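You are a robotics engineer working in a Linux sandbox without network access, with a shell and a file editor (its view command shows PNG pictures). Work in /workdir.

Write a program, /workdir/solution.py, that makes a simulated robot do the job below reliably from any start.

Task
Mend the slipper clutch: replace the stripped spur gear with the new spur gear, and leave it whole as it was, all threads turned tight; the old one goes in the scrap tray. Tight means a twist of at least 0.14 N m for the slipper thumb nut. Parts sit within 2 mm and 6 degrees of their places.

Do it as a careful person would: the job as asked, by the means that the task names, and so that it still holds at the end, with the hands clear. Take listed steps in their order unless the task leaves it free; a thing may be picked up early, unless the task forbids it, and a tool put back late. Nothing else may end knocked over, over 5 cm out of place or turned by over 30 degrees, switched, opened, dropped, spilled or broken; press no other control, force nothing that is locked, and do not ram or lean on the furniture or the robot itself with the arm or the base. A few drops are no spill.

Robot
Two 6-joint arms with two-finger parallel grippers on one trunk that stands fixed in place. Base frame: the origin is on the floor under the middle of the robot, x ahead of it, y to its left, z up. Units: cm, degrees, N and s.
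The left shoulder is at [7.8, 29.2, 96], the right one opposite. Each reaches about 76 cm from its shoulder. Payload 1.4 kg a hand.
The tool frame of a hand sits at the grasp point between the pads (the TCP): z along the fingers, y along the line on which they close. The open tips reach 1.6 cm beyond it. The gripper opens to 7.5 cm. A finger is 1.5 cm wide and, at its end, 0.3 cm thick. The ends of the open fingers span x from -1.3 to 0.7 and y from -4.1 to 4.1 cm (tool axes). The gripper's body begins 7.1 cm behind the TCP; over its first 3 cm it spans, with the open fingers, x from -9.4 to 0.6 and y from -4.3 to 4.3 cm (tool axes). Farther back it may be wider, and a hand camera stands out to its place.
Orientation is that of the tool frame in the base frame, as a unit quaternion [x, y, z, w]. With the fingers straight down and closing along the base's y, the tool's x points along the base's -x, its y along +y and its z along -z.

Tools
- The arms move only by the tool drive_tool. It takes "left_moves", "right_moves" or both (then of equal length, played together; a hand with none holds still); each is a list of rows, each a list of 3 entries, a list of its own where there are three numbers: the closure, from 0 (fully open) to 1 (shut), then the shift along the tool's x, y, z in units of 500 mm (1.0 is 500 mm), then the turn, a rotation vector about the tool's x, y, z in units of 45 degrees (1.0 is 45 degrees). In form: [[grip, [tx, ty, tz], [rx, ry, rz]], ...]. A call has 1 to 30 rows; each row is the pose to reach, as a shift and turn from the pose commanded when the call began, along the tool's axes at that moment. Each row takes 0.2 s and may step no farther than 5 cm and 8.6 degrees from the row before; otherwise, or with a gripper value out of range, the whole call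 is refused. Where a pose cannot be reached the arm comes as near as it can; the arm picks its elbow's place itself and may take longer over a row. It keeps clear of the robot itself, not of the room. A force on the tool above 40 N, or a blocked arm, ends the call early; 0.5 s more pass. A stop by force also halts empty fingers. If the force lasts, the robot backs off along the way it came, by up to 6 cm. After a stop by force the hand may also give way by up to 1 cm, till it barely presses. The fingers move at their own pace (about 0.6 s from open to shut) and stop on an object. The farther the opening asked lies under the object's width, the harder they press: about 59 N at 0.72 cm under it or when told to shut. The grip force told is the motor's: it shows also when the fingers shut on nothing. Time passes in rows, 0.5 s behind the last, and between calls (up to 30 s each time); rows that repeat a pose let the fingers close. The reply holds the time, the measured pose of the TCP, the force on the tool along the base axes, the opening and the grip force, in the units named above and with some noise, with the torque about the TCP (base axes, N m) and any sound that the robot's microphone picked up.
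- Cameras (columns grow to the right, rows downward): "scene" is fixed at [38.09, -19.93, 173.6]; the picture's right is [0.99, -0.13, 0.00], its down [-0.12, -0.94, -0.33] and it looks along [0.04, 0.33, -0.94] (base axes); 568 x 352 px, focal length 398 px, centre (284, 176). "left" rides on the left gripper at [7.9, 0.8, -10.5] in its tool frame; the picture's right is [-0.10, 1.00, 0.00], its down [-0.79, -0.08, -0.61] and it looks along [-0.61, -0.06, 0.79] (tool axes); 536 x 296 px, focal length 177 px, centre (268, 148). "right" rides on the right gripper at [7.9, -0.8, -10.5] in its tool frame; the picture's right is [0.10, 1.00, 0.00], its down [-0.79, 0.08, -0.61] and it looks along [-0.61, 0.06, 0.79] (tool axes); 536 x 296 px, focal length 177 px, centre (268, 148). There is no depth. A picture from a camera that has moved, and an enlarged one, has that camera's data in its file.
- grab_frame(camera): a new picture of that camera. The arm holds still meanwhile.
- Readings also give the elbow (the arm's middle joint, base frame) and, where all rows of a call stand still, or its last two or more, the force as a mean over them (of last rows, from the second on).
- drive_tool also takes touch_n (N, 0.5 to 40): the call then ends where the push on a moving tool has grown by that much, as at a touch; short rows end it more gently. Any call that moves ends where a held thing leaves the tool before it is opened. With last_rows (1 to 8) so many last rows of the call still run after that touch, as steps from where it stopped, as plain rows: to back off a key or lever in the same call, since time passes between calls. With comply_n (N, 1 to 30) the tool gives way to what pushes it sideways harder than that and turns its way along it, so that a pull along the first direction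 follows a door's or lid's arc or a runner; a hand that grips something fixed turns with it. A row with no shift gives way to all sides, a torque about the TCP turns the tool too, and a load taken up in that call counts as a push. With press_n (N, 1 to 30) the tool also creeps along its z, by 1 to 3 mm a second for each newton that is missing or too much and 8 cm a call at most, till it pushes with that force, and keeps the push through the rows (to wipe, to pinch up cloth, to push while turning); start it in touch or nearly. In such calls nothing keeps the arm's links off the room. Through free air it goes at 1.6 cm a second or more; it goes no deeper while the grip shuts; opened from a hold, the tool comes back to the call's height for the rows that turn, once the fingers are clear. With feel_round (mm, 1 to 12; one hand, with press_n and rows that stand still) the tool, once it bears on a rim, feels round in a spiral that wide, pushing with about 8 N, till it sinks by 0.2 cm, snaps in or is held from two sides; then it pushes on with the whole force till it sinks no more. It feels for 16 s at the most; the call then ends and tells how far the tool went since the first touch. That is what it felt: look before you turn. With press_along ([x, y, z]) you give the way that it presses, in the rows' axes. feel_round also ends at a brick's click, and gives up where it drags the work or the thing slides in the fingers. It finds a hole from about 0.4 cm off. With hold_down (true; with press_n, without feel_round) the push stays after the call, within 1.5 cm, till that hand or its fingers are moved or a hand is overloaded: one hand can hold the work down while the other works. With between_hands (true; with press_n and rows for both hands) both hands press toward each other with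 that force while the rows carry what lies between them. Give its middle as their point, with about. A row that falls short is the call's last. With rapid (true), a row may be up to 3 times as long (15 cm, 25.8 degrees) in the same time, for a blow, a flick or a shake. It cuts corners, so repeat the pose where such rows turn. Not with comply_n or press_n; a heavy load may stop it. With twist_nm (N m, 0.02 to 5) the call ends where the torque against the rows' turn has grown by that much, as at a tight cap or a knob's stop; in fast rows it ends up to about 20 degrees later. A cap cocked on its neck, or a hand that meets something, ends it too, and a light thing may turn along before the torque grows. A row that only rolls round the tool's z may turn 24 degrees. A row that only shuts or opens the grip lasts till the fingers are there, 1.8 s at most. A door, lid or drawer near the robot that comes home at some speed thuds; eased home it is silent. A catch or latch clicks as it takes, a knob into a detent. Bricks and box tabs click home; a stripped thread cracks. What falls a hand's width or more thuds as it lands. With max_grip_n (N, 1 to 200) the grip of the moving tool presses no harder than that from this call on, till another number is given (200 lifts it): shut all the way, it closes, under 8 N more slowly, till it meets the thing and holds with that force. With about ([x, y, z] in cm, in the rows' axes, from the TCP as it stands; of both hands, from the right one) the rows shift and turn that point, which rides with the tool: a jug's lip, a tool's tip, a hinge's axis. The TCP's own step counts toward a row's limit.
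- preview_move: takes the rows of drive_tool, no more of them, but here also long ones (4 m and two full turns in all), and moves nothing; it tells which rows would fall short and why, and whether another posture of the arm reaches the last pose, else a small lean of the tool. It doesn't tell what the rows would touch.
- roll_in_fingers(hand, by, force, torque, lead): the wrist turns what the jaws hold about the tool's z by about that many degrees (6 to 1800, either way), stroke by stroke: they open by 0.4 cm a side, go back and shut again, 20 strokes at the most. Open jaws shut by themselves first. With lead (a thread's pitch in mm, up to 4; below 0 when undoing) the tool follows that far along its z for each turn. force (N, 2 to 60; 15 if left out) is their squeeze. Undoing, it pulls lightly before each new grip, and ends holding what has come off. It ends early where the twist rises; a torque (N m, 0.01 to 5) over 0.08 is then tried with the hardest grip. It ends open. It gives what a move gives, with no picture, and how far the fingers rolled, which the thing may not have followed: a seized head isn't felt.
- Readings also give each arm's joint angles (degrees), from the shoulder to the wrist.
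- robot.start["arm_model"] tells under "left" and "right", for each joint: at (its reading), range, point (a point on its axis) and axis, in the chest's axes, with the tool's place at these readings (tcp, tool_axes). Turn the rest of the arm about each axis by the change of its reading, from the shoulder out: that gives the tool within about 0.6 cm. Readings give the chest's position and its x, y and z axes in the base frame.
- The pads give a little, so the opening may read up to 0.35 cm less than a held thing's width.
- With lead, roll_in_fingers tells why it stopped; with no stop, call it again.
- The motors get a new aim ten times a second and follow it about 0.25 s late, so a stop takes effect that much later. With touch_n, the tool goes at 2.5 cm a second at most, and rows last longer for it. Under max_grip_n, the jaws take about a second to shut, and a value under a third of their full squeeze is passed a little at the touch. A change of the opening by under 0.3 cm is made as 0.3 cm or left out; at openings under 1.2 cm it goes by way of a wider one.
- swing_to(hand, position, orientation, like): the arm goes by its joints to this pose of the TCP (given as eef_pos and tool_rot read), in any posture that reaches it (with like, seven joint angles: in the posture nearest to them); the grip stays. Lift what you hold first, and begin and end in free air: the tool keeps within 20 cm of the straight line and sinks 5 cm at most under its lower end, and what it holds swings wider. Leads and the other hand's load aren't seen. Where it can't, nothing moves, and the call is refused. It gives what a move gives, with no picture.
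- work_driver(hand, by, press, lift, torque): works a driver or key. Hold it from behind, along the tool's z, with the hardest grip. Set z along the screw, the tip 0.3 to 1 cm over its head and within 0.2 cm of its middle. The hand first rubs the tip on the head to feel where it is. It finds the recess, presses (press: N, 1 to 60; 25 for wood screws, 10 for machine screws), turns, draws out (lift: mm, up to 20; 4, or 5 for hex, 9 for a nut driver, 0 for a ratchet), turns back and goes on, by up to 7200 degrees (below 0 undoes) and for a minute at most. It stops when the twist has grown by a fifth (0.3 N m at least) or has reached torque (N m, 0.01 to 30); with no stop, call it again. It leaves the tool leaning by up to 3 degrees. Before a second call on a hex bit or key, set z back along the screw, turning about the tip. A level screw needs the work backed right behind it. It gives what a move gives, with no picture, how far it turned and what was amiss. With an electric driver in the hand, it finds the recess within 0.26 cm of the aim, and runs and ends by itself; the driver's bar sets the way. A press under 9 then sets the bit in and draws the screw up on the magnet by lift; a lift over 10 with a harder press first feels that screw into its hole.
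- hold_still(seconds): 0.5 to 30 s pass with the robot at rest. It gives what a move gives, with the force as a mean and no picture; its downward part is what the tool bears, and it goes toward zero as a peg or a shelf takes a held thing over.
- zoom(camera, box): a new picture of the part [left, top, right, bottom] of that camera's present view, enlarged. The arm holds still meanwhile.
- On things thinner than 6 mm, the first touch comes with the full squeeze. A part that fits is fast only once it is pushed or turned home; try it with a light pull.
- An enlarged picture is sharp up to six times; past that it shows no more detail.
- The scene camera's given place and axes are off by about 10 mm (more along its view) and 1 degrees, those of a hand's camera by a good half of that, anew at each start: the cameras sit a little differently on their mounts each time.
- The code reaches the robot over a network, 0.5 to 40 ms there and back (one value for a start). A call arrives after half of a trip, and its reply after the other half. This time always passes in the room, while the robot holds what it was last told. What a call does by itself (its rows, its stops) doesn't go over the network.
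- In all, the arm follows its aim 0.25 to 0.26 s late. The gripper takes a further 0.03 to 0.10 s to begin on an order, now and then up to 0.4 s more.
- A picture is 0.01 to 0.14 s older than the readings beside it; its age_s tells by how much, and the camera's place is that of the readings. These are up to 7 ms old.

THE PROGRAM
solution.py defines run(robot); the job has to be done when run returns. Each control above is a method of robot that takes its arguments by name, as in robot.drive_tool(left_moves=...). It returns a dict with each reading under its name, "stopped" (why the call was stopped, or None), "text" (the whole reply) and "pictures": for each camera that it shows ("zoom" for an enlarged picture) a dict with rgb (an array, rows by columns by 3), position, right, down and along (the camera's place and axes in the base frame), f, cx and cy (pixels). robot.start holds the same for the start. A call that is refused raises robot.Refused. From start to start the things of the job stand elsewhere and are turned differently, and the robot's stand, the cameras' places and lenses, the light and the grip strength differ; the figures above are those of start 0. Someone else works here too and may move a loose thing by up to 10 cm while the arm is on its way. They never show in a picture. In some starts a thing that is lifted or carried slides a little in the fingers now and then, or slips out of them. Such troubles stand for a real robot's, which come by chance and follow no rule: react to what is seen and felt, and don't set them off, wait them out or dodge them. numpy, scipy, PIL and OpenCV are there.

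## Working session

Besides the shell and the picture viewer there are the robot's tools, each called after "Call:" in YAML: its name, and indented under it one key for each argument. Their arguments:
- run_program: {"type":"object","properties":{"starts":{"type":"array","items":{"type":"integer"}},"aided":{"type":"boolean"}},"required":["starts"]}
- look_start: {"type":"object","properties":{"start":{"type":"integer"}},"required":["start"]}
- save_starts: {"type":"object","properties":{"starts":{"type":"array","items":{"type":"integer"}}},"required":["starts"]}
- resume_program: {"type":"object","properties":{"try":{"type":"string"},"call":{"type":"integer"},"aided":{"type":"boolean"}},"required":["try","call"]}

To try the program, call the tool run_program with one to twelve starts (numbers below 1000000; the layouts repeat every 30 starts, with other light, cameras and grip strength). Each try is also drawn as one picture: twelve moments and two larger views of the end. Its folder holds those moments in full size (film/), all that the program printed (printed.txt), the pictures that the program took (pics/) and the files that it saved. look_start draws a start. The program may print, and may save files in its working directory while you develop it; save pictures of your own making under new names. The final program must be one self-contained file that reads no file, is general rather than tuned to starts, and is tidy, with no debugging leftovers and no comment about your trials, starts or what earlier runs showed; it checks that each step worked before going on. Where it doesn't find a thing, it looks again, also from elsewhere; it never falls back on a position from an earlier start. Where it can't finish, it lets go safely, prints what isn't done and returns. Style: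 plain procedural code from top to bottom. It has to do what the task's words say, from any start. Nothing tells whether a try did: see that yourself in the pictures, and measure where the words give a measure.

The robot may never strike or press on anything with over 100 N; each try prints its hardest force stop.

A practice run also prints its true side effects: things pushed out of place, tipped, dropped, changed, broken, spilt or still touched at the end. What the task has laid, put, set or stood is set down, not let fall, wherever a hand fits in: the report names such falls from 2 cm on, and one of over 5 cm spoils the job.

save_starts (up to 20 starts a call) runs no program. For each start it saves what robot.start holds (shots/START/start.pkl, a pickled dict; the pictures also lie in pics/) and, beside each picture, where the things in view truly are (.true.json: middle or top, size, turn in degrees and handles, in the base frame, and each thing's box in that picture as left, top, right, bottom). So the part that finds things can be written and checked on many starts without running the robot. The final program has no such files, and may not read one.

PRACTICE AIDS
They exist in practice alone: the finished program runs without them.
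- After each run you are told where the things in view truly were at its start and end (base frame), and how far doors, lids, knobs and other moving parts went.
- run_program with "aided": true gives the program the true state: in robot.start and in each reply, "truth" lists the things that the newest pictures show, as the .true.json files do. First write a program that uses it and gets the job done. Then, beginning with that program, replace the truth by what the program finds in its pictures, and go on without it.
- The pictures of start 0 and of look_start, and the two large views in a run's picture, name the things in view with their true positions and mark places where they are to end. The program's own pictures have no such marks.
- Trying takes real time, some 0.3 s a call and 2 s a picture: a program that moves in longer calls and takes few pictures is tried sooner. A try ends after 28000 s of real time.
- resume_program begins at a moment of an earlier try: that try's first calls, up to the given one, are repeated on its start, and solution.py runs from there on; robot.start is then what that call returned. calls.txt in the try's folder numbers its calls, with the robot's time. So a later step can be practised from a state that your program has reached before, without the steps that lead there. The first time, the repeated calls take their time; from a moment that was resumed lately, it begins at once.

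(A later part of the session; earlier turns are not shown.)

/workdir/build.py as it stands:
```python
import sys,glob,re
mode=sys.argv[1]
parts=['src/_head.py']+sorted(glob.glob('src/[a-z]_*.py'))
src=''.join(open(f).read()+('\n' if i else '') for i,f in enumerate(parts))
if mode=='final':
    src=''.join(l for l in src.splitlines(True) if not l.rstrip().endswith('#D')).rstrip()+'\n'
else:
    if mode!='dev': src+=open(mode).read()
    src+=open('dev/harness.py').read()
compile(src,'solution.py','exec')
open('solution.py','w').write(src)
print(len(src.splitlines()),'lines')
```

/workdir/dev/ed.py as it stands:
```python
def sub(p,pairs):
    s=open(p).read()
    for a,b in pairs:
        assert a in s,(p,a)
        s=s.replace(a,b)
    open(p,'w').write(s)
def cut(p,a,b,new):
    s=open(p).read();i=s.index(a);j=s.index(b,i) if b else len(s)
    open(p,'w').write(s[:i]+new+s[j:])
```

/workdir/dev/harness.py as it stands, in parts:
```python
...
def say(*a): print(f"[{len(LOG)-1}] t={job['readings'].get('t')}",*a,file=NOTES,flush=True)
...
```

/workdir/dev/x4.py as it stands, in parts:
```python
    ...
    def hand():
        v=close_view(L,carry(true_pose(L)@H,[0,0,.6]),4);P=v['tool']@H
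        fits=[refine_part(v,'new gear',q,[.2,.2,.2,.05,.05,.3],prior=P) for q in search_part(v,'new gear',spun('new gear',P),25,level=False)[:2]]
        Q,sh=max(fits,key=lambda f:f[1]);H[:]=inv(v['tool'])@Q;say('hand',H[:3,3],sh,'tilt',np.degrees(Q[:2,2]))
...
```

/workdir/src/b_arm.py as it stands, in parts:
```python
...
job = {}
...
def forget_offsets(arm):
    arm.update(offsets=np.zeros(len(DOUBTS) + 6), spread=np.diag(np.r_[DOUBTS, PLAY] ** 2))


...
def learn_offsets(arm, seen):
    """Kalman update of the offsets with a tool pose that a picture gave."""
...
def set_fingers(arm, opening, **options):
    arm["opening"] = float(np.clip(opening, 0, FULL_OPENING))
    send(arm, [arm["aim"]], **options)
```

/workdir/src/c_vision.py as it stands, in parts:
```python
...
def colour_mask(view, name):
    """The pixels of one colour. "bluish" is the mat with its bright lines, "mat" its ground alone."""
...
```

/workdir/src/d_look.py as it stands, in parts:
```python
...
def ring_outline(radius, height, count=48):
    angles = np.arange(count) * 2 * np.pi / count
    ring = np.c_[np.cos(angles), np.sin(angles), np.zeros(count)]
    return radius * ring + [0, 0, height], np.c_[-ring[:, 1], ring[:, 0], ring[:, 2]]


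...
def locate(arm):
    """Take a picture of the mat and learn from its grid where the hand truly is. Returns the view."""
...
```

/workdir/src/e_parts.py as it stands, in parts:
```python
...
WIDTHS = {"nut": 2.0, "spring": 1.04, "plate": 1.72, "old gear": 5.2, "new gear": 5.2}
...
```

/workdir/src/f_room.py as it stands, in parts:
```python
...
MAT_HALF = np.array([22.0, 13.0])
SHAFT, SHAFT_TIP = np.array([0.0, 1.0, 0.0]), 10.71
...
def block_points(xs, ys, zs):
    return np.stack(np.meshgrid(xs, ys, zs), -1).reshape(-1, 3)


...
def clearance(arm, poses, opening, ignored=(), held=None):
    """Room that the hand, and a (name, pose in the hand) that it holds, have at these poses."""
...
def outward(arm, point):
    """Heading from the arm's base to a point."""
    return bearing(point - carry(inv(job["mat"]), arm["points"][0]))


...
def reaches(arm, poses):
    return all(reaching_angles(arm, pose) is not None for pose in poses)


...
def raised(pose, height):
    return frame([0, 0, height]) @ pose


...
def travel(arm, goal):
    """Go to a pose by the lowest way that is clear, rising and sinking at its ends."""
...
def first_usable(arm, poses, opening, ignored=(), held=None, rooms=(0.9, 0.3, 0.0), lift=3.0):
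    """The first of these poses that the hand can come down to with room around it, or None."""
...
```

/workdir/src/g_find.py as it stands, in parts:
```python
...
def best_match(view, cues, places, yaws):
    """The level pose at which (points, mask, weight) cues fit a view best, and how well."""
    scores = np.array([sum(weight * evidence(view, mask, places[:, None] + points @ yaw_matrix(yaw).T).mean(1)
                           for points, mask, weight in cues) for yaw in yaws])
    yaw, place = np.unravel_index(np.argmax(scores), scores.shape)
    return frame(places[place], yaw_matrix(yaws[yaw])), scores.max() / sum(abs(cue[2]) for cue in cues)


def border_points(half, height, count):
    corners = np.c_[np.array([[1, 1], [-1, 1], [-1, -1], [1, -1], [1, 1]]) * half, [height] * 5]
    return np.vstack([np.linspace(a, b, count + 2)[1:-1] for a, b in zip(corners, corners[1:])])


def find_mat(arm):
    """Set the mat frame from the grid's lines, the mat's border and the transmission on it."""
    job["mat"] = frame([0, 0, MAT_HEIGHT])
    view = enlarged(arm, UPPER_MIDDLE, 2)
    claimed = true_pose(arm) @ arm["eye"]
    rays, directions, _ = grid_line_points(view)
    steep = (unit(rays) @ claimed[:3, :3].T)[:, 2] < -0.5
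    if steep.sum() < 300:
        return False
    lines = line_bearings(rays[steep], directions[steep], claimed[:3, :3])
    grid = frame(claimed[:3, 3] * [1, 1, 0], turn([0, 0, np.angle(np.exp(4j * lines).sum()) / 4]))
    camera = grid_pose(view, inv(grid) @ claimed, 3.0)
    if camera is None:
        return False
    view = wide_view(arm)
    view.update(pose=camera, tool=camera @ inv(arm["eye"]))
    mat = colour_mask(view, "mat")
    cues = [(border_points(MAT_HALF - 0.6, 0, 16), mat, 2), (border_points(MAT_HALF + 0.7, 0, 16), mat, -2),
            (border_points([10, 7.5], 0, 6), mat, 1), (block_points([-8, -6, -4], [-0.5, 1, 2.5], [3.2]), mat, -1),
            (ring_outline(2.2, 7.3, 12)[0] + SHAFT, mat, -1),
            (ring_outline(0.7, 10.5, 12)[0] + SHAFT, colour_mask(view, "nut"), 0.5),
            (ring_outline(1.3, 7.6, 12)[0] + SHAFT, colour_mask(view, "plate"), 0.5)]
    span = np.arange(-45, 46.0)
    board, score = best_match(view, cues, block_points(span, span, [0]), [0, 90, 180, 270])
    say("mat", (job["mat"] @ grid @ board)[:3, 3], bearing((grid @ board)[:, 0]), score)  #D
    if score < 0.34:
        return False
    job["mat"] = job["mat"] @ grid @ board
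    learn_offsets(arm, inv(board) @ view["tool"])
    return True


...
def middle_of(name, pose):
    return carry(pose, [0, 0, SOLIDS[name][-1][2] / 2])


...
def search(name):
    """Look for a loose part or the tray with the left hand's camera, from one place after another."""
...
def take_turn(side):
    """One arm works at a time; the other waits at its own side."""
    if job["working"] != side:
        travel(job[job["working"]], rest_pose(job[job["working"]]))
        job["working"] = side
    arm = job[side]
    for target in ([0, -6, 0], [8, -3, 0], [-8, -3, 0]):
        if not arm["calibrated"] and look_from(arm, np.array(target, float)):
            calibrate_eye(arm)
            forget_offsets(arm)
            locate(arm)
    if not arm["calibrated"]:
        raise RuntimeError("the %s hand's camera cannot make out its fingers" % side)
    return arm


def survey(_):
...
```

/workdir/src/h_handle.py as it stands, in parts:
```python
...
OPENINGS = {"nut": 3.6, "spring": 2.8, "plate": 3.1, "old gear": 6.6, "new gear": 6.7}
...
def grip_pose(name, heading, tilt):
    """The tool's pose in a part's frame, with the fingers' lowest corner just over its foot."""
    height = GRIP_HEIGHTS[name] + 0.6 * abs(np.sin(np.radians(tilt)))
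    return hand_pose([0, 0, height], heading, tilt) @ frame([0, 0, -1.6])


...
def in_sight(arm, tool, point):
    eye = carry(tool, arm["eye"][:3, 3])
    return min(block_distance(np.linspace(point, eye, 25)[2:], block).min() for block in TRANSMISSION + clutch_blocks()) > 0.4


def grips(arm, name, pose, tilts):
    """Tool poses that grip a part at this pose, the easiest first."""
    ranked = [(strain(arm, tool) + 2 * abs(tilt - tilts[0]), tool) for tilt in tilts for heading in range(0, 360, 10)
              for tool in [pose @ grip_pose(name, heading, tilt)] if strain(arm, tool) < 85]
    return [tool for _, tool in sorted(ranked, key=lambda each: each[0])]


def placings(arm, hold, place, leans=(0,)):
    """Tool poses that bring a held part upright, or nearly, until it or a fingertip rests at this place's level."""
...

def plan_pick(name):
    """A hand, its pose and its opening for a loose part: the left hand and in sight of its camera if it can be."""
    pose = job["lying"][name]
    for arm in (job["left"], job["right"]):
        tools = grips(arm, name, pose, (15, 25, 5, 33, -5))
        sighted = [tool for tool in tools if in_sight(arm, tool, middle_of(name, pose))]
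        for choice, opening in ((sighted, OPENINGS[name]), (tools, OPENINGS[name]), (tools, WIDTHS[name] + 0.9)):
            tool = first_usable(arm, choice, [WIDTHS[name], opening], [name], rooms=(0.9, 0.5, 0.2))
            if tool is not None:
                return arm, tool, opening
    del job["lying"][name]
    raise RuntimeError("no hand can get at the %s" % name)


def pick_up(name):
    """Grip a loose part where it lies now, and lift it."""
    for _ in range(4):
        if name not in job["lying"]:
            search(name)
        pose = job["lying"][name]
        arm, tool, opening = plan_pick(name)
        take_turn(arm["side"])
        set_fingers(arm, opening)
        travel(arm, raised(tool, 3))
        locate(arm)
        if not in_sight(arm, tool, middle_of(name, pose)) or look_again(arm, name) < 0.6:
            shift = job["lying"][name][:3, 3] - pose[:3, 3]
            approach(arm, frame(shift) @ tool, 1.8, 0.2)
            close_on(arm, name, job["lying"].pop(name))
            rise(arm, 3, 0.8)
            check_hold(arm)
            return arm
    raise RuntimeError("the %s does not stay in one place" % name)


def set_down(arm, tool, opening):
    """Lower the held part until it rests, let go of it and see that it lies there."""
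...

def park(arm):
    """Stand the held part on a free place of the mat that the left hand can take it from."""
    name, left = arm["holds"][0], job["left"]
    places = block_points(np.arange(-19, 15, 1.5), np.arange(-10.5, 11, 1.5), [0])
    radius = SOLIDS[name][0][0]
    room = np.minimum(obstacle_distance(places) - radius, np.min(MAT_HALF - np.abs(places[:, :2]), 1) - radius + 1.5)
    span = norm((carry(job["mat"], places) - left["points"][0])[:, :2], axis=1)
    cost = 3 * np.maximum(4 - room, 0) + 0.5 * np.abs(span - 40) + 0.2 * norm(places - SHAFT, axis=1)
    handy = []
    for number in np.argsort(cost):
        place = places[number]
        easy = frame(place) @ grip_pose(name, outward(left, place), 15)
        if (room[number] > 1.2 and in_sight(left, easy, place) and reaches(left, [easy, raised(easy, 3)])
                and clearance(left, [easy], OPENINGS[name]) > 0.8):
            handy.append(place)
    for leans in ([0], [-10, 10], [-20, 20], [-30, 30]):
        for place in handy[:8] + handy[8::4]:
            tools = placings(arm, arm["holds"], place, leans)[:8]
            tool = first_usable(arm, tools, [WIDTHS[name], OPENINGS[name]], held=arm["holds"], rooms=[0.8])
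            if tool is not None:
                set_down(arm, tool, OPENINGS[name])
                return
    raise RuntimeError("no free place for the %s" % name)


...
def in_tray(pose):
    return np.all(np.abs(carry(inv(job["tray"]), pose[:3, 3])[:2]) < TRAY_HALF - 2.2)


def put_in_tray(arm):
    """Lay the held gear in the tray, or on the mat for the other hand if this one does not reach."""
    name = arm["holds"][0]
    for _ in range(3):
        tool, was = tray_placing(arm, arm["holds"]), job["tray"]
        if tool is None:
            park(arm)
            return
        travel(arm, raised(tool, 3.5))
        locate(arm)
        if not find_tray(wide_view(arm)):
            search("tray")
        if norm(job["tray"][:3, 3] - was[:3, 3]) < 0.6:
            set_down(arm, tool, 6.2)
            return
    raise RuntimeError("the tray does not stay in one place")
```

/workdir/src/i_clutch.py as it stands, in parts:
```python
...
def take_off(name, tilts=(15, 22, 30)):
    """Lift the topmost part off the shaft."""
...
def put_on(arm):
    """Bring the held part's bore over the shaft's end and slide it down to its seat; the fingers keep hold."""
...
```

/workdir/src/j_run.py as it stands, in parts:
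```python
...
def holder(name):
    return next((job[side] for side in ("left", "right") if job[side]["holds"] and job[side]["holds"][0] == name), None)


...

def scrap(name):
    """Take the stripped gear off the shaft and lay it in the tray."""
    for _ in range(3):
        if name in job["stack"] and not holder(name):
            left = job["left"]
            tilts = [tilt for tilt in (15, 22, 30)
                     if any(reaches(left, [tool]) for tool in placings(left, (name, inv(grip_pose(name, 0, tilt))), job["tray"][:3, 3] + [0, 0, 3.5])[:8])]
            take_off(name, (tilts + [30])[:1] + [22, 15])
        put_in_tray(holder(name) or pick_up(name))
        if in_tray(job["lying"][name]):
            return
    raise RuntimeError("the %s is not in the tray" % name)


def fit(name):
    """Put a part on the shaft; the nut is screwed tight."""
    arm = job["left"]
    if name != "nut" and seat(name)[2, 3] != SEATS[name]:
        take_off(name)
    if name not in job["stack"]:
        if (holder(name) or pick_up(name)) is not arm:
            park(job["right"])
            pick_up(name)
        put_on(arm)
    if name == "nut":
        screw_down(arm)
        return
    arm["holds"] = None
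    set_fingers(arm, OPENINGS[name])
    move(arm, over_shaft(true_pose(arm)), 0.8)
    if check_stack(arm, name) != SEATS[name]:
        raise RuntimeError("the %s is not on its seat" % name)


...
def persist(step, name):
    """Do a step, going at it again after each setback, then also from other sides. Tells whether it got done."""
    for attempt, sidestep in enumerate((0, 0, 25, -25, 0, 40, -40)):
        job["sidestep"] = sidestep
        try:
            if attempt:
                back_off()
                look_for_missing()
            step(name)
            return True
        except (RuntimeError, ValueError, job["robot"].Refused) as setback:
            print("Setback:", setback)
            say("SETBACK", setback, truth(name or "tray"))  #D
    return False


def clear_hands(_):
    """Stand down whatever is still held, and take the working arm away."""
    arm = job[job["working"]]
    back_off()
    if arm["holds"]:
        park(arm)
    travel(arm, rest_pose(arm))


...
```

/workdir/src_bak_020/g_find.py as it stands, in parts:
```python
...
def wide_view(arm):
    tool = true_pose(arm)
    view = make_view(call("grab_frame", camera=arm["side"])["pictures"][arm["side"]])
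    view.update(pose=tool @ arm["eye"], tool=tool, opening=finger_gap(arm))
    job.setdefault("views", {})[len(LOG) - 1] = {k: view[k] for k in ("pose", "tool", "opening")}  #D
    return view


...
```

```bash
cd /workdir && for s in 100 78; do echo "--- $s"; sed -n '/put the stripped gear/,/put the spring back/p' runs/036_start$s/notes.txt | grep -vE " line |locate|on shaft|^ |approach|tray \[|grip fit" | awk '/preview/{n++; last=$0; next}{if(n)print "   (" n " previews) " last; n=0; print}' | cut -c1-230 | head -42; done
```

```text
--- 100
[147] t=270.5 ===== put the stripped gear in the scrap tray
[149] t=271.9 travel 13 0.6 0.6
[152] t=275.7 height old gear 0.03 0.01
[158] t=285.3 closed old gear 5.13 <old gear [-0.0, 0.99, 6.9] y-45 t0>
[162] t=288.4 hold old gear [0.259 0.    2.093] slid 0.016 tipped 0.2 0.72 [-0.105  1.099 11.716] <old gear [-0.0, 0.99, 12.1] y-45 t0>
   (1 previews) [163] t=288.4 preview left hand would fall short: row 2 (row 2: the arm would meet the robot's body; short by 2.8 cm and 0.0 degrees; no clear posture reaches the last pose from here; it does with the tool turned b
[167] t=293.3 hold old gear [0.259 0.    2.093] slid 0.013 tipped 0.4 0.7 [-13.173  -4.651   2.588] <old gear [-13.08, -4.6, 3.0] y-45 t11>
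[168] t=295.7 down old gear [-13.259  -4.373   0.434] [-13.     -4.5     0.443] <old gear [-13.15, -4.38, 0.9] y-45 t10>
[173] t=298.9 loose old gear [-13.284  -4.495   0.   ] 0.0 0.73 <old gear [-13.29, -4.38, 0.4] y-45 t0>
   (276 previews) [449] t=298.9 preview right hand would fall short: row 1, 2 (row 1: the arm would meet the robot's body; short by 45.0 cm and 102.0 degrees; no clear posture reaches the last pose from here; it does with the tool
[449] t=298.9 RIGHT cannot old gear
[454] t=318.9 loose old gear [-13.283  -4.493   0.   ] 0.0 0.7 <old gear [-13.29, -4.38, 0.4] y-45 t0>
[457] t=323.7 closed old gear 5.15 <old gear [-13.29, -4.38, 0.4] y-45 t0>
[461] t=325.6 hold old gear [-0.076  0.     1.848] slid 0.011 tipped 0.7 0.67 [-13.216  -4.332   3.085] <old gear [-13.22, -4.31, 3.4] y-45 t0>
[473] t=343.3 hold old gear [-0.076  0.     1.848] slid 0.008 tipped 0.4 0.71 [15.186  3.007  3.578] <old gear [15.06, 3.04, 4.0] y-15 t20>
[474] t=345.9 down old gear [15.223  2.952  1.213] [15.239  3.019  1.273] <old gear [15.13, 2.97, 1.7] y-16 t20>
[479] t=349.3 loose old gear [15.163  2.976  0.4  ] 0.0 0.7 <old gear [15.2, 3.04, 0.8] y-17 t0>
[479] t=349.3 ===== put on the new gear
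[488] t=363.8 eye right [ 0.816  0.365 -0.47   0.005 -0.007  0.014] 0.9357142857142857
[493] t=367.8 loose new gear [ 11.706 -14.51   -0.614] 22.4 1.0 <new gear [11.74, -14.57, -0.2] y-80 t22>
[496] t=372.8 closed new gear 5.21 <new gear [11.88, -14.57, -0.2] y-79 t23>
[500] t=374.6 hold new gear [-0.094  0.     1.968] slid 0.061 tipped 1.3 0.98 [ 11.861 -14.511   2.534] <new gear [11.88, -14.57, 2.9] y-79 t23>
[505] t=383.3 hold new gear [-0.133 -0.     1.911] slid 0.015 tipped 0.9 1.0 [-12.269  -4.212   2.076] <new gear [-12.23, -4.17, 2.5] y-85 t2>
[506] t=385.7 down new gear [-13.082  -4.48    0.085] [-13.   -4.5   0. ] <new gear [-12.94, -4.45, 0.4] y-85 t1>
[511] t=388.9 loose new gear [-12.963  -4.53    0.001] 0.0 1.0 <new gear [-12.94, -4.45, 0.4] y-85 t0>
   (182 previews) [693] t=388.9 preview left hand would fall short: row 1, 2 (row 1: the arm would meet the other arm; short by 14.2 cm and 34.0 degrees; no clear posture reaches the last pose from here)
[698] t=400.3 loose new gear [-12.949  -4.496   0.001] 0.0 1.0 <new gear [-12.94, -4.45, 0.4] y-85 t0>
[704] t=409.0 closed new gear 5.21 <new gear [-13.01, -4.38, 0.4] y-85 t0>
[708] t=410.9 hold new gear [ 0.173 -0.     1.89 ] slid 0.012 tipped 0.4 1.0 [-12.915  -4.618   2.802] <new gear [-12.94, -4.6, 3.1] y-85 t0>
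Traceback (most recent call last):
TypeError: 'NoneType' object is not subscriptable
--- 78
[147] t=298.1 ===== put the stripped gear in the scrap tray
[152] t=302.4 height old gear 0.04 0.01
[158] t=311.8 closed old gear 5.13 <old gear [0.07, 1.06, 6.9] y-46 t0>
[162] t=315.0 hold old gear [0.117 0.    1.99 ] slid 0.017 tipped 0.4 0.59 [ 0.042  1.029 11.753] <old gear [0.07, 1.06, 12.1] y-46 t0>
[166] t=319.7 hold old gear [0.117 0.    1.99 ] slid 0.014 tipped 0.4 0.64 [ -5.73  -10.206   2.202] <old gear [-5.66, -10.18, 2.6] y-61 t1>
[167] t=322.0 down old gear [ -5.634 -10.596  -0.018] [ -5.5 -10.5   0. ] <old gear [-5.59, -10.54, 0.4] y-62 t0>
[172] t=325.3 loose old gear [ -5.606 -10.537  -0.   ] 0.0 0.67 <old gear [-5.59, -10.54, 0.4] y-62 t0>
   (492 previews) [664] t=325.3 preview right hand would fall short: row 1, 2 (row 1: the arm would meet the other arm; short by 14.4 cm and 15.0 degrees; no clear posture reaches the last pose from here; it does with the tool tur
[664] t=325.3 RIGHT cannot old gear
[669] t=346.4 loose old gear [ -5.605 -10.525  -0.   ] 0.0 0.69 <old gear [-5.59, -10.54, 0.4] y-62 t0>
[675] t=355.0 closed old gear 5.13 <old gear [-5.44, -10.39, 0.4] y-62 t1>
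[679] t=356.9 hold old gear [0.147 0.    1.905] slid 0.01 tipped 0.7 0.7 [ -5.499 -10.333   2.923] <old gear [-5.52, -10.32, 3.3] y-62 t1>
[683] t=360.2 hold old gear [0.147 0.    1.905] slid 0.01 tipped 0.8 0.72 [ -5.469 -10.384   2.288] <old gear [-5.44, -10.39, 2.7] y-64 t1>
[684] t=362.5 down old gear [ -5.521 -10.573  -0.032] [ -5.5 -10.5   0. ] <old gear [-5.52, -10.61, 0.4] y-65 t1>
[689] t=365.8 loose old gear [ -5.485 -10.647  -0.   ] 0.0 0.67 <old gear [-5.37, -10.61, 0.4] y-65 t0>
[694] t=367.9 loose old gear [ -5.469 -10.652   0.   ] 0.0 0.68 <old gear [-5.37, -10.61, 0.4] y-65 t0>
[700] t=376.6 closed old gear 5.13 <old gear [-5.37, -10.47, 0.4] y-65 t0>
[704] t=378.5 hold old gear [-0.056  0.     1.895] slid 0.012 tipped 0.7 0.71 [ -5.371 -10.453   2.879] <old gear [-5.37, -10.47, 3.2] y-65 t0>
[711] t=388.4 hold old gear [-0.056  0.     1.895] slid 0.013 tipped 0.7 0.69 [13.355 -8.218  4.005] <old gear [13.29, -8.2, 4.4] y-55 t20>
[712] t=391.4 down old gear [13.38  -8.294  1.104] [13.539 -8.246  1.274] <old gear [13.36, -8.27, 1.6] y-56 t19>
[717] t=395.8 loose old gear [13.49  -8.378  0.4  ] 0.0 0.55 <old gear [13.58, -8.34, 0.8] y-58 t0>
[717] t=395.8 ===== put on the new gear
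   (28 previews) [745] t=395.8 preview right hand would fall short: row 1, 2 (row 1: the arm would meet the other arm; short by 32.1 cm and 27.0 degrees; no clear posture reaches the last pose from here)
[745] t=395.8 RIGHT cannot new gear
[751] t=413.4 loose new gear [-1.511  9.596  0.001] 0.0 1.0 <new gear [-1.41, 9.62, 0.4] y-173 t0>
[754] t=418.2 closed new gear 5.15 <new gear [-1.41, 9.48, 0.4] y-173 t0>
[758] t=420.1 hold new gear [0.09  0.    1.908] slid 0.005 tipped 0.1 0.98 [-1.424  9.639  2.895] <new gear [-1.34, 9.55, 3.2] y-173 t0>
[763] t=423.4 hold new gear [0.09  0.    1.908] slid 0.004 tipped 0.2 0.94 [ 0.018  1.105 13.28 ] <new gear [0.07, 1.06, 13.7] y-178 t0>
[773] t=432.2 hold new gear [0.09  0.    1.908] slid 0.077 tipped 0.2 0.96 [-0.126  0.991 10.059] <new gear [0.0, 0.99, 10.5] y179 t2>
[773] t=432.2 plunge [-0.082 -0.022 -0.588] [-4.1  3.5 -1.2] <new gear [0.0, 0.99, 10.5] y179 t2>
[775] t=436.1 seated new gear [-0.018  0.971  6.533] <new gear [0.0, 0.99, 6.9] y176 t0> <trans [-2.4, 0.99, 5.3] y-45 t0>
[779] t=439.5 height new gear -0.03 0.02
[779] t=439.5 ===== put the outer plate back
   (32 previews) [811] t=439.5 preview right hand would fall short: row 1, 2 (row 1: the arm would meet the robot's body; short by 40.9 cm and 100.0 degrees; no clear posture reaches the last pose from here; it does with the tool 
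[820] t=453.2 eye right [-0.848  0.269  0.492  0.001  0.002 -0.001] 0.8928571428571429
[825] t=457.4 loose plate [-13.241  -1.309  -0.   ] 0.0 0.08 <plate [-14.42, 4.53, 0.6] y-33 t1>
[825] t=457.4 SETBACK the plate is not where it was <plate [-14.42, 4.53, 0.6] y-33 t1>
[837] t=475.7 loose plate [-14.849   6.442  -0.   ] 0.0 0.68 <plate [-14.85, 6.36, 0.6] y-32 t0>
[842] t=480.4 loose plate [-14.885   6.428  -0.   ] 0.0 0.6 <plate [-14.85, 6.36, 0.6] y-32 t0>
[845] t=485.2 closed plate 1.68 <plate [-14.85, 6.51, 0.6] y-32 t0>
[849] t=487.1 hold plate [ 0.065 -0.     2.175] slid 0.023 tipped 1.3 0.85 [-14.65    6.457   3.149] <plate [-14.71, 6.51, 3.7] y-32 t0>
[854] t=492.5 hold plate [ 0.065 -0.     2.175] slid 0.025 tipped 1.5 0.78 [ 0.081  1.109 13.318] <plate [0.0, 1.13, 13.9] y-12 t0>
```

```bash
cd /workdir && cat > /tmp/e4.py <<'E'
import sys; sys.path.insert(0,'dev')
from ed import *
cut('src/h_handle.py','def plan_pick(name):','        set_fingers(arm, opening)\n        travel','''def plan_pick(name, sides):
    """The first of these hands that gets at a loose part, its pose there, in sight of its camera if it can be, and its opening."""
    pose = job["lying"][name]
    for side in sides:
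        tools = [tool for tool in grips(job[side], name, pose, (15, 25, 5, 33, -5)) if reaches(job[side], [tool])]
        if tools:
            arm = take_turn(side)
            sighted = [tool for tool in tools if in_sight(arm, tool, middle_of(name, pose))]
            for choice, opening in ((sighted, OPENINGS[name]), (tools, OPENINGS[name]), (tools, WIDTHS[name] + 0.9)):
                tool = first_usable(arm, choice, [WIDTHS[name], opening], [name], rooms=(0.9, 0.5, 0.2))
                if tool is not None:
                    return arm, tool, opening
    del job["lying"][name]
    raise RuntimeError("no hand can get at the %s" % name)


def pick_up(name, sides=("left", "right")):
    """Grip a loose part where it lies now, and lift it. Returns the arm that holds it."""
    for _ in range(4):
        if name not in job["lying"]:
            search(name)
        pose = job["lying"][name]
        arm, tool, opening = plan_pick(name, sides)
''')
sub('src/h_handle.py',[
('''def park(arm):
    """Stand the held part on a free place of the mat that the left hand can take it from."""
    name, left = arm["holds"][0], job["left"]
''','''def park(arm, side="left"):
    """Stand the held part on a free place of the mat from which the hand of this side can take it."""
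    name, taker = arm["holds"][0], job[side]
'''),
('left["points"][0]','taker["points"][0]'),
('''outward(left, place), 15)
        if (room[number] > 1.2 and in_sight(left, easy, place) and reaches(left, [easy, raised(easy, 3)])
                and clearance(left, [easy]''','''outward(taker, place), 15)
        if (room[number] > 1.2 and in_sight(taker, easy, place) and reaches(taker, [easy, raised(easy, 3)])
                and clearance(taker, [easy]'''),
('''    """Lay the held gear in the tray, or on the mat for the other hand if this one does not reach."""
    name = arm["holds"][0]
''','''    """Lay the held gear in the tray. Tells whether this hand, as it holds the gear, reached there."""
'''),
('''            park(arm)
            return
        travel(arm, raised(tool, 3.5))''','''            return False
        travel(arm, raised(tool, 3.5))'''),
('''            set_down(arm, tool, 6.2)
            return
''','''            set_down(arm, tool, 6.2)
            return True
''')])
cut('src/j_run.py','def scrap(name):','def fit(name):','''def scrap(name):
    """Take the stripped gear off the shaft and lay it in the tray; if that is out of reach, by a new grip or the other hand."""
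    arm = job["left"]
    if name in job["stack"] and not holder(name):
        over_tray = job["tray"][:3, 3] + [0, 0, 3.5]
        tilts = [tilt for tilt in (15, 22, 30)
                 if any(reaches(arm, [tool]) for tool in placings(arm, (name, inv(grip_pose(name, 0, tilt))), over_tray)[:8])]
        take_off(name, (tilts + [30])[:1] + [22, 15])
    arm = holder(name) or pick_up(name)
    for sides in (("left", "right"), ("right", "left"), None):
        if put_in_tray(arm) or not sides:
            break
        park(arm, sides[0])
        arm = pick_up(name, sides)
    if holder(name) or not in_tray(job["lying"][name]):
        raise RuntimeError("the %s is not in the tray" % name)


''')
sub('src/j_run.py',[('''            pick_up(name)
        put_on(arm)''','''            pick_up(name, ["left"])
        put_on(arm)''')])
E
python3 /tmp/e4.py && cat > dev/exp_right.py <<'E'
_plan=plan_pick;_tp=tray_placing;ONCE=set()
def plan_pick(name,sides):
    if name in('new gear',) and name not in ONCE:
        ONCE.add(name);sides=sides[::-1]
    return _plan(name,sides)
def tray_placing(arm,hold):
    return None if arm['side']=='left' else _tp(arm,hold)
E
python3 build.py dev/exp_right.py
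```

```text
1928 lines
```

Call:
run_program:
  starts: [78,100,104,85]
  aided: true

```text
start 78: the program ran to its end; ended at 861 s after 518 calls; force stops 0; side effects: none; picture: runs/037_start78/film.png
truly, at the start (base frame, cm): new spur gear middle [50.1, 6.2, 77.0], turned -173.0 degrees; outer slipper plate middle [45.0, -0.9, 84.5], turned -45.0 degrees; slipper thumb nut middle [45.0, -0.9, 86.9], turned -45.0 degrees; stripped spur gear middle [45.0, -0.9, 83.5], turned -45.0 degrees; scrap tray top [49.1, -18.0, 77.0], turned 125.0 degrees; transmission middle [43.3, 0.8, 81.9], turned -45.0 degrees; scrap tray middle [49.1, -18.0, 77.8], turned 125.0 degrees; repair board middle [44.3, -1.6, 76.2], turned -45.0 degrees; slipper leaflet middle [66.0, 23.8, 88.3], turned -44.0 degrees
truly, at the end (base frame, cm): new spur gear middle [45.1, -0.9, 83.5], turned -114.0 degrees; outer slipper plate middle [45.1, -0.9, 84.5], turned -47.0 degrees; slipper spring middle [45.0, -0.9, 85.7], turned -42.0 degrees; slipper thumb nut middle [45.1, -0.9, 86.9], turned -41.0 degrees; stripped spur gear middle [48.6, -17.9, 77.4], turned -71.0 degrees; scrap tray top [49.1, -18.0, 77.0], turned 125.0 degrees; transmission middle [43.4, 0.8, 81.9], turned -45.0 degrees
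The nut holds against a twist of 0.28 N m.

start 100: the program ran to its end; ended at 811 s after 496 calls; force stops 0; side effects: none; picture: runs/037_start100/film.png
truly, at the start (base frame, cm): new spur gear middle [42.3, -13.2, 76.4], turned -80.0 degrees; outer slipper plate middle [45.0, 6.2, 84.5], turned -45.0 degrees; slipper thumb nut middle [45.0, 6.2, 86.9], turned -45.0 degrees; stripped spur gear middle [45.0, 6.2, 83.5], turned -45.0 degrees; scrap tray top [57.1, -3.0, 77.0], turned -45.0 degrees; transmission middle [43.3, 7.9, 81.9], turned -45.0 degrees; repair board middle [44.3, 5.4, 76.2], turned -45.0 degrees; scrap tray middle [57.1, -3.0, 77.8], turned -45.0 degrees; slipper leaflet middle [69.3, 28.2, 88.3], turned -40.0 degrees
truly, at the end (base frame, cm): inner slipper plate middle [45.1, 6.1, 82.7], turned -46.0 degrees; new spur gear middle [45.1, 6.1, 83.5], turned -81.0 degrees; outer slipper plate middle [45.1, 6.1, 84.5], turned -46.0 degrees; slipper spring middle [45.1, 6.2, 85.7], turned -47.0 degrees; slipper thumb nut middle [45.1, 6.2, 86.9], turned -68.0 degrees; stripped spur gear middle [56.6, -3.1, 77.4], turned -95.0 degrees; scrap tray top [57.1, -3.0, 77.0], turned -45.0 degrees; transmission middle [43.4, 7.9, 81.9], turned -45.0 degrees; repair board middle [44.4, 5.4, 76.2], turned -45.0 degrees
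The nut holds against a twist of 0.27 N m.

start 104: the program ran to its end; ended at 637 s after 502 calls; force stops 0; side effects: none; picture: runs/037_start104/film.png
truly, at the start (base frame, cm): new spur gear middle [37.2, -13.2, 76.9], turned 80.0 degrees; outer slipper plate middle [41.5, 2.6, 84.5], turned -45.0 degrees; slipper thumb nut middle [41.5, 2.6, 86.9], turned -45.0 degrees; stripped spur gear middle [41.5, 2.6, 83.5], turned -45.0 degrees; scrap tray top [53.5, -6.6, 77.0], turned -45.0 degrees; transmission middle [39.8, 4.3, 81.9], turned -45.0 degrees; repair board middle [40.8, 1.9, 76.2], turned -45.0 degrees; scrap tray middle [53.5, -6.6, 77.8], turned -45.0 degrees; slipper leaflet middle [62.6, 27.8, 88.3], turned -36.0 degrees
truly, at the end (base frame, cm): inner slipper plate middle [41.5, 2.6, 82.7], turned -45.0 degrees; new spur gear middle [37.1, -13.2, 76.9], turned 80.0 degrees; slipper thumb nut middle [30.3, 1.8, 77.1], turned 0.0 degrees; stripped spur gear middle [24.2, 3.7, 77.0], turned -75.0 degrees; scrap tray top [53.5, -6.6, 77.0], turned -45.0 degrees; transmission middle [39.8, 4.3, 81.9], turned -45.0 degrees; slipper leaflet middle [62.6, 27.8, 88.3], turned -36.0 degrees; repair board middle [40.8, 1.9, 76.2], turned -45.0 degrees
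Setback: the old gear is not where it was
Setback: the old gear is not where it was
Setback: no hand can get at the old gear
Setback: the old gear is not where it was
Setback: the old gear is not where it was
Setback: no hand can get at the old gear
Setback: the old gear is not where it was
Not done: put the stripped gear in the scrap tray; put on the new gear; put the outer plate back; put the spring back; screw the thumb nut tight

start 85: the program ran to its end; ended at 448 s after 335 calls; force stops 0; side effects: none; picture: runs/037_start85/film.png
truly, at the start (base frame, cm): new spur gear middle [45.1, 3.9, 77.0], turned 14.0 degrees; outer slipper plate middle [52.1, 13.2, 84.5], turned -45.0 degrees; slipper thumb nut middle [52.1, 13.2, 86.9], turned -45.0 degrees; stripped spur gear middle [52.1, 13.2, 83.5], turned -45.0 degrees; scrap tray top [59.6, -1.9, 77.0], turned 135.0 degrees; transmission middle [50.4, 14.9, 81.9], turned -45.0 degrees; repair board middle [51.4, 12.5, 76.2], turned -45.0 degrees; scrap tray middle [59.6, -1.9, 77.8], turned 135.0 degrees
truly, at the end (base frame, cm): inner slipper plate middle [52.2, 13.2, 82.7], turned -47.0 degrees; new spur gear middle [45.1, 3.9, 77.0], turned 14.0 degrees; outer slipper plate middle [39.8, 19.5, 77.2], turned -45.0 degrees; slipper thumb nut middle [39.8, 13.2, 77.1], turned -20.0 degrees; stripped spur gear middle [34.7, 14.3, 77.0], turned -58.0 degrees; scrap tray top [59.6, -1.9, 77.0], turned 135.0 degrees; transmission middle [50.4, 14.9, 81.9], turned -45.0 degrees; repair board middle [51.4, 12.5, 76.2], turned -45.0 degrees
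Setback: no free place for the old gear
Setback: no free place for the old gear
Setback: no free place for the old gear
Setback: no free place for the old gear
Setback: no free place for the old gear
Setback: no free place for the old gear
Setback: no free place for the old gear
Not done: put the stripped gear in the scrap tray; put on the new gear; put the outer plate back; put the spring back; screw the thumb nut tight
```

```bash
cd /workdir && for s in 104; do echo "--- $s"; sed -n '/put the stripped gear/,$p' runs/037_start$s/notes.txt | grep -vE " line |locate|on shaft|^ |approach|tray \[|grip fit" | awk '/preview/{n++; last=$0; next}{if(n)print "   (" n " previews) " substr(last,1,130); n=0; print}' | cut -c1-200 | head -30; done; grep -E "down " runs/037_start85/notes.txt runs/037_start100/notes.txt | cut -c1-170
```

```text
--- 104
[150] t=275.1 ===== put the stripped gear in the scrap tray
[152] t=276.5 travel 13 0.55 0.55
[155] t=280.3 height old gear -0.0 0.02
[158] t=286.0 closed old gear 5.12 <old gear [0.0, 0.99, 6.9] y-45 t0>
[162] t=289.1 hold old gear [0.227 0.    2.069] slid 0.019 tipped 0.4 0.68 [-0.159  1.042 11.801] <old gear [-0.14, 0.99, 12.1] y-45 t0>
   (1 previews) [163] t=289.1 preview left hand would fall short: row 2 (row 2: the arm would meet the robot's body; short by 2.5 cm and 0.0 degre
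[167] t=294.1 hold old gear [0.227 0.    2.069] slid 0.021 tipped 0.4 0.66 [-11.522 -10.531   2.538] <old gear [-11.38, -10.54, 2.9] y-65 t10>
[168] t=296.5 down old gear [-11.534 -10.464   0.423] [-11.5   -10.5     0.444] <old gear [-11.53, -10.54, 0.8] y-65 t10>
[173] t=299.8 loose old gear [-11.568 -10.512   0.   ] 0.0 0.72 <old gear [-11.53, -10.54, 0.4] y-65 t0>
[178] t=302.1 loose old gear [-11.59  -10.506  -0.   ] 0.0 0.73 <old gear [-11.53, -10.54, 0.4] y-65 t0>
[181] t=306.8 closed old gear 5.15 <old gear [-11.6, -10.47, 0.4] y-65 t0>
[185] t=308.8 hold old gear [-0.128  0.     1.864] slid 0.01 tipped 0.3 0.71 [-11.541 -10.413   3.092] <old gear [-11.6, -10.47, 3.4] y-65 t0>
[189] t=310.1 hold old gear [-0.128  0.     1.864] slid 0.012 tipped 0.4 0.69 [-12.96 -10.3    2.27] <old gear [-13.01, -10.32, 2.7] y-65 t0>
[190] t=312.4 down old gear [-13.187 -10.422  -0.063] [-13.  -10.5   0. ] <old gear [-13.15, -10.47, 0.4] y-65 t0>
[195] t=315.7 loose old gear [-13.183 -10.405  -0.001] 0.0 0.69 <old gear [-13.15, -10.47, 0.4] y-65 t0>
[203] t=328.4 eye right [ 0.081 -0.297 -0.388 -0.002 -0.01   0.009] 0.9928571428571429
[209] t=332.8 loose old gear [-14.493 -10.129  -0.   ] 0.0 0.11 <old gear [-13.15, -10.47, 0.4] y-65 t0>
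[209] t=332.8 SETBACK the old gear is not where it was <old gear [-13.15, -10.47, 0.4] y-65 t0>
[217] t=346.1 loose old gear [16.533 -7.52   0.   ] 0.0 0.19 <old gear [-13.15, -10.47, 0.4] y-65 t0>
[218] t=346.1 loose old gear [13.475 11.543  0.572] 57.2 1.0 <old gear [-13.15, -10.47, 0.4] y-65 t0>
[219] t=346.1 loose old gear [ -1.889 -12.625   0.574] 56.3 0.06 <old gear [-13.15, -10.47, 0.4] y-65 t0>
[224] t=351.3 loose old gear [11.238  9.973 -0.   ] 0.0 0.19 <old gear [-13.15, -10.47, 0.4] y-65 t0>
[225] t=351.3 loose old gear [-13.155 -10.408   0.   ] 0.0 0.72 <old gear [-13.15, -10.47, 0.4] y-65 t0>
[230] t=356.1 loose old gear [-13.154 -10.417   0.   ] 0.0 0.71 <old gear [-13.15, -10.47, 0.4] y-65 t0>
[233] t=361.0 closed old gear 5.15 <old gear [-13.15, -10.47, 0.4] y-65 t1>
[237] t=362.9 hold old gear [0.042 0.    1.824] slid 0.003 tipped 0.6 0.72 [-13.04  -10.427   3.041] <old gear [-13.08, -10.54, 3.5] y-65 t1>
[241] t=364.2 hold old gear [0.042 0.    1.824] slid 0.002 tipped 0.6 0.72 [-11.612 -10.544   2.034] <old gear [-11.67, -10.54, 2.5] y-65 t1>
[242] t=366.6 down old gear [-11.615 -10.481  -0.028] [-11.5 -10.5   0. ] <old gear [-11.67, -10.39, 0.4] y-65 t1>
[247] t=369.8 loose old gear [-11.633 -10.387   0.   ] 0.0 0.75 <old gear [-11.67, -10.39, 0.4] y-65 t0>
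[252] t=372.5 loose old gear [-11.636 -10.388   0.   ] 0.0 0.73 <old gear [-11.67, -10.39, 0.4] y-65 t0>
runs/037_start85/notes.txt:[98] t=227.7 down nut [-8.571 -7.712 -0.141] [-8.5 -7.5  0. ] <nut [-8.7, -7.71, 0.6] y-20 t0>
runs/037_start85/notes.txt:[120] t=251.9 down spring [-11.65    7.626  -0.06 ] [-11.5   7.5   0. ] <spring [-11.6, 7.35, 0.7] y-38 t0>
runs/037_start85/notes.txt:[142] t=278.5 down plate [-13.108  -3.026   0.005] [-13.  -3.   0.] <plate [-13.15, -3.25, 0.6] y-45 t0>
runs/037_start85/notes.txt:[167] t=305.8 down old gear [-13.139 -10.479   0.467] [-13.    -10.5     0.448] <old gear [-13.08, -10.54, 0.9] y-60 t10>
runs/037_start85/notes.txt:[190] t=323.2 down old gear [-13.237 -10.636   0.017] [-13.  -10.5   0. ] <old gear [-13.29, -10.61, 0.4] y-55 t0>
runs/037_start85/notes.txt:[215] t=345.1 down old gear [-13.055 -10.577  -0.017] [-13.  -10.5   0. ] <old gear [-13.01, -10.61, 0.4] y-28 t1>
runs/037_start85/notes.txt:[237] t=363.3 down old gear [-13.197 -10.723   0.006] [-13.  -10.5   0. ] <old gear [-13.22, -10.68, 0.4] y-82 t1>
runs/037_start85/notes.txt:[259] t=380.7 down old gear [-13.129 -10.765  -0.004] [-13.  -10.5   0. ] <old gear [-13.22, -10.68, 0.4] y-55 t0>
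runs/037_start85/notes.txt:[285] t=403.9 down old gear [-13.093 -10.402  -0.017] [-13.  -10.5   0. ] <old gear [-13.08, -10.54, 0.4] y-18 t0>
runs/037_start85/notes.txt:[307] t=423.1 down old gear [-13.139 -10.509  -0.036] [-13.  -10.5   0. ] <old gear [-13.22, -10.54, 0.4] y-98 t0>
runs/037_start85/notes.txt:[329] t=440.8 down old gear [-13.127 -10.431  -0.01 ] [-13.  -10.5   0. ] <old gear [-13.08, -10.54, 0.4] y-58 t0>
runs/037_start100/notes.txt:[98] t=219.1 down nut [-7.051 -7.569 -0.036] [-7.  -7.5  0. ] <nut [-7.14, -7.42, 0.6] y-22 t1>
runs/037_start100/notes.txt:[120] t=243.7 down spring [-11.517   9.175  -0.022] [-11.5   9.    0. ] <spring [-11.53, 9.12, 0.7] y-25 t1>
runs/037_start100/notes.txt:[142] t=267.5 down plate [-0.964  9.029 -0.005] [-1.  9.  0.] <plate [-1.06, 8.98, 0.6] y-34 t0>
runs/037_start100/notes.txt:[165] t=292.0 down old gear [-13.19   -4.653   0.346] [-13.     -4.5     0.444] <old gear [-13.15, -4.53, 0.8] y-46 t8>
runs/037_start100/notes.txt:[187] t=309.4 down old gear [-13.206 -10.487  -0.006] [-13.  -10.5   0. ] <old gear [-13.15, -10.47, 0.4] y-65 t0>
runs/037_start100/notes.txt:[229] t=367.5 down old gear [14.608  2.844  0.809] [14.715  2.933  0.843] <old gear [14.71, 2.83, 1.2] y-95 t10>
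runs/037_start100/notes.txt:[256] t=404.2 down new gear [-12.983  -4.585   0.068] [-13.   -4.5   0. ] <new gear [-13.01, -4.53, 0.4] y-75 t0>
```

```bash
cd /workdir && grep -E "^\[(19[6-9]|20[0-9])\]" runs/037_start104/notes.txt | cut -c1-170; grep -E "locate right" runs/037_*/notes.txt | cut -c6-120 | head -40
```

```text
[199] t=325.8 locate right [-2.731  2.472  0.404  1.448  0.609  1.662]
[203] t=328.4 eye right [ 0.081 -0.297 -0.388 -0.002 -0.01   0.009] 0.9928571428571429
[204] t=328.4 locate right [ 1.875 -2.36  -0.04   0.903  0.465  2.167]
[208] t=332.8 locate right [ 0.311 -0.186 -0.486 -0.498 -0.134 -0.03 ]
[209] t=332.8 loose old gear [-14.493 -10.129  -0.   ] 0.0 0.11 <old gear [-13.15, -10.47, 0.4] y-65 t0>
[209] t=332.8 SETBACK the old gear is not where it was <old gear [-13.15, -10.47, 0.4] y-65 t0>
037_start100/notes.txt:[196] t=322.9 locate right [ 1.601  0.492 -0.063 -0.586  2.302  0.604]
037_start100/notes.txt:[201] t=325.6 locate right [ 1.854  1.349 -0.329 -1.023  2.291  1.377]
037_start100/notes.txt:[205] t=329.7 locate right [ 0.645  0.404 -0.179 -0.496 -0.272  0.012]
037_start100/notes.txt:[210] t=334.4 locate right [-0.044  0.022 -0.048 -0.001 -0.18   0.259]
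037_start100/notes.txt:[216] t=344.0 locate right [0.009 0.209 0.456 0.172 0.257 0.169]
037_start100/notes.txt:[227] t=365.0 locate right [ 0.195 -0.056 -0.04   0.023  0.042 -0.13 ]
037_start100/notes.txt:[233] t=371.3 locate right [-0.178 -0.024 -0.179 -0.295 -0.057  0.08 ]
037_start100/notes.txt:[239] t=381.7 locate right [-0.026  0.115  0.038  0.121 -0.147  0.072]
037_start100/notes.txt:[247] t=390.9 locate right None
037_start100/notes.txt:[254] t=401.6 locate right [ 0.176  0.058  0.146 -0.434  0.15  -0.271]
037_start100/notes.txt:[260] t=407.4 locate right [-0.198 -0.067 -0.179 -0.01   0.     0.098]
037_start104/notes.txt:[199] t=325.8 locate right [-2.731  2.472  0.404  1.448  0.609  1.662]
037_start104/notes.txt:[204] t=328.4 locate right [ 1.875 -2.36  -0.04   0.903  0.465  2.167]
037_start104/notes.txt:[208] t=332.8 locate right [ 0.311 -0.186 -0.486 -0.498 -0.134 -0.03 ]
037_start104/notes.txt:[277] t=402.8 locate right [-0.058 -0.003  0.026  0.047 -0.066  0.05 ]
037_start104/notes.txt:[365] t=487.9 locate right [ 0.128  0.015 -0.029  0.029  0.255 -0.08 ]
037_start104/notes.txt:[431] t=553.1 locate right [-0.039 -0.003  0.002  0.093 -0.121 -0.021]
037_start104/notes.txt:[500] t=630.3 locate right [-0.012 -0.038  0.008  0.043  0.168  0.027]
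037_start78/notes.txt:[202] t=360.2 locate right [ 1.153  1.69  -0.516 -2.005  1.847 -3.359]
037_start78/notes.txt:[207] t=362.6 locate right [ 1.183  0.703 -0.296 -1.821  1.917 -3.357]
037_start78/notes.txt:[211] t=366.1 locate right [ 0.29   0.208  0.002 -0.194 -0.123  0.095]
037_start78/notes.txt:[216] t=370.9 locate right [-0.041 -0.011 -0.073 -0.048 -0.096 -0.152]
037_start78/notes.txt:[222] t=375.9 locate right [-0.192  0.702  0.227  0.215  0.077  0.247]
037_start78/notes.txt:[225] t=377.1 locate right [-0.044  0.02   0.001  0.027  0.085 -0.05 ]
037_start78/notes.txt:[231] t=382.4 locate right [ 0.027 -0.03  -0.103 -0.148 -0.039  0.003]
037_start78/notes.txt:[236] t=390.9 locate right [ 0.147 -0.148 -0.049 -0.039  0.099 -0.152]
037_start78/notes.txt:[244] t=399.4 locate right [-0.031 -0.054 -0.071 -0.221  0.139  0.07 ]
037_start78/notes.txt:[251] t=411.4 locate right [-0.041  0.034  0.125  0.079 -0.353  0.049]
037_start78/notes.txt:[257] t=417.2 locate right [-0.072 -0.026 -0.09   0.054  0.002  0.047]
```

```bash
cd /workdir && cat > /tmp/e5.py <<'E'
import sys; sys.path.insert(0,'dev')
from ed import *
cut('src/g_find.py','    mat = colour_mask(view, "mat")\n    cues','    say("mat"','''    board, score = match_board(view, 45, [0, 90, 180, 270])
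''')
sub('src/g_find.py',[
('def find_mat(arm):','''def match_board(view, reach, yaws):
    """Where the mat's border and the transmission show in a view, in whole steps of the grid, and how well."""
    mat = colour_mask(view, "mat")
    cues = [(border_points(MAT_HALF - 0.6, 0, 16), mat, 2), (border_points(MAT_HALF + 0.7, 0, 16), mat, -2),
            (border_points([10, 7.5], 0, 6), mat, 1), (block_points([-8, -6, -4], [-0.5, 1, 2.5], [3.2]), mat, -1),
            (ring_outline(2.2, 7.3, 12)[0] + SHAFT, mat, -1),
            (ring_outline(0.7, 10.5, 12)[0] + SHAFT, colour_mask(view, "nut"), 0.5),
            (ring_outline(1.3, 7.6, 12)[0] + SHAFT, colour_mask(view, "plate"), 0.5)]
    span = np.arange(-reach, reach + 1.0)
    return best_match(view, cues, block_points(span, span, [0]), yaws)


def find_mat(arm):'''),
('''            forget_offsets(arm)
            locate(arm)
''','''            forget_offsets(arm)
            locate(arm)
            view = wide_view(arm)
            forget_offsets(arm)
            learn_offsets(arm, inv(match_board(view, 7, [0])[0]) @ view["tool"])
            say("cell", match_board(view, 7, [0])[0][:2, 3], match_board(view, 7, [0])[1])  #D
''')])
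E
python3 /tmp/e5.py && cat >> dev/exp_right.py <<'E'
STEPS=STEPS[:6]
E
python3 build.py dev/exp_right.py
```

```text
1938 lines
```

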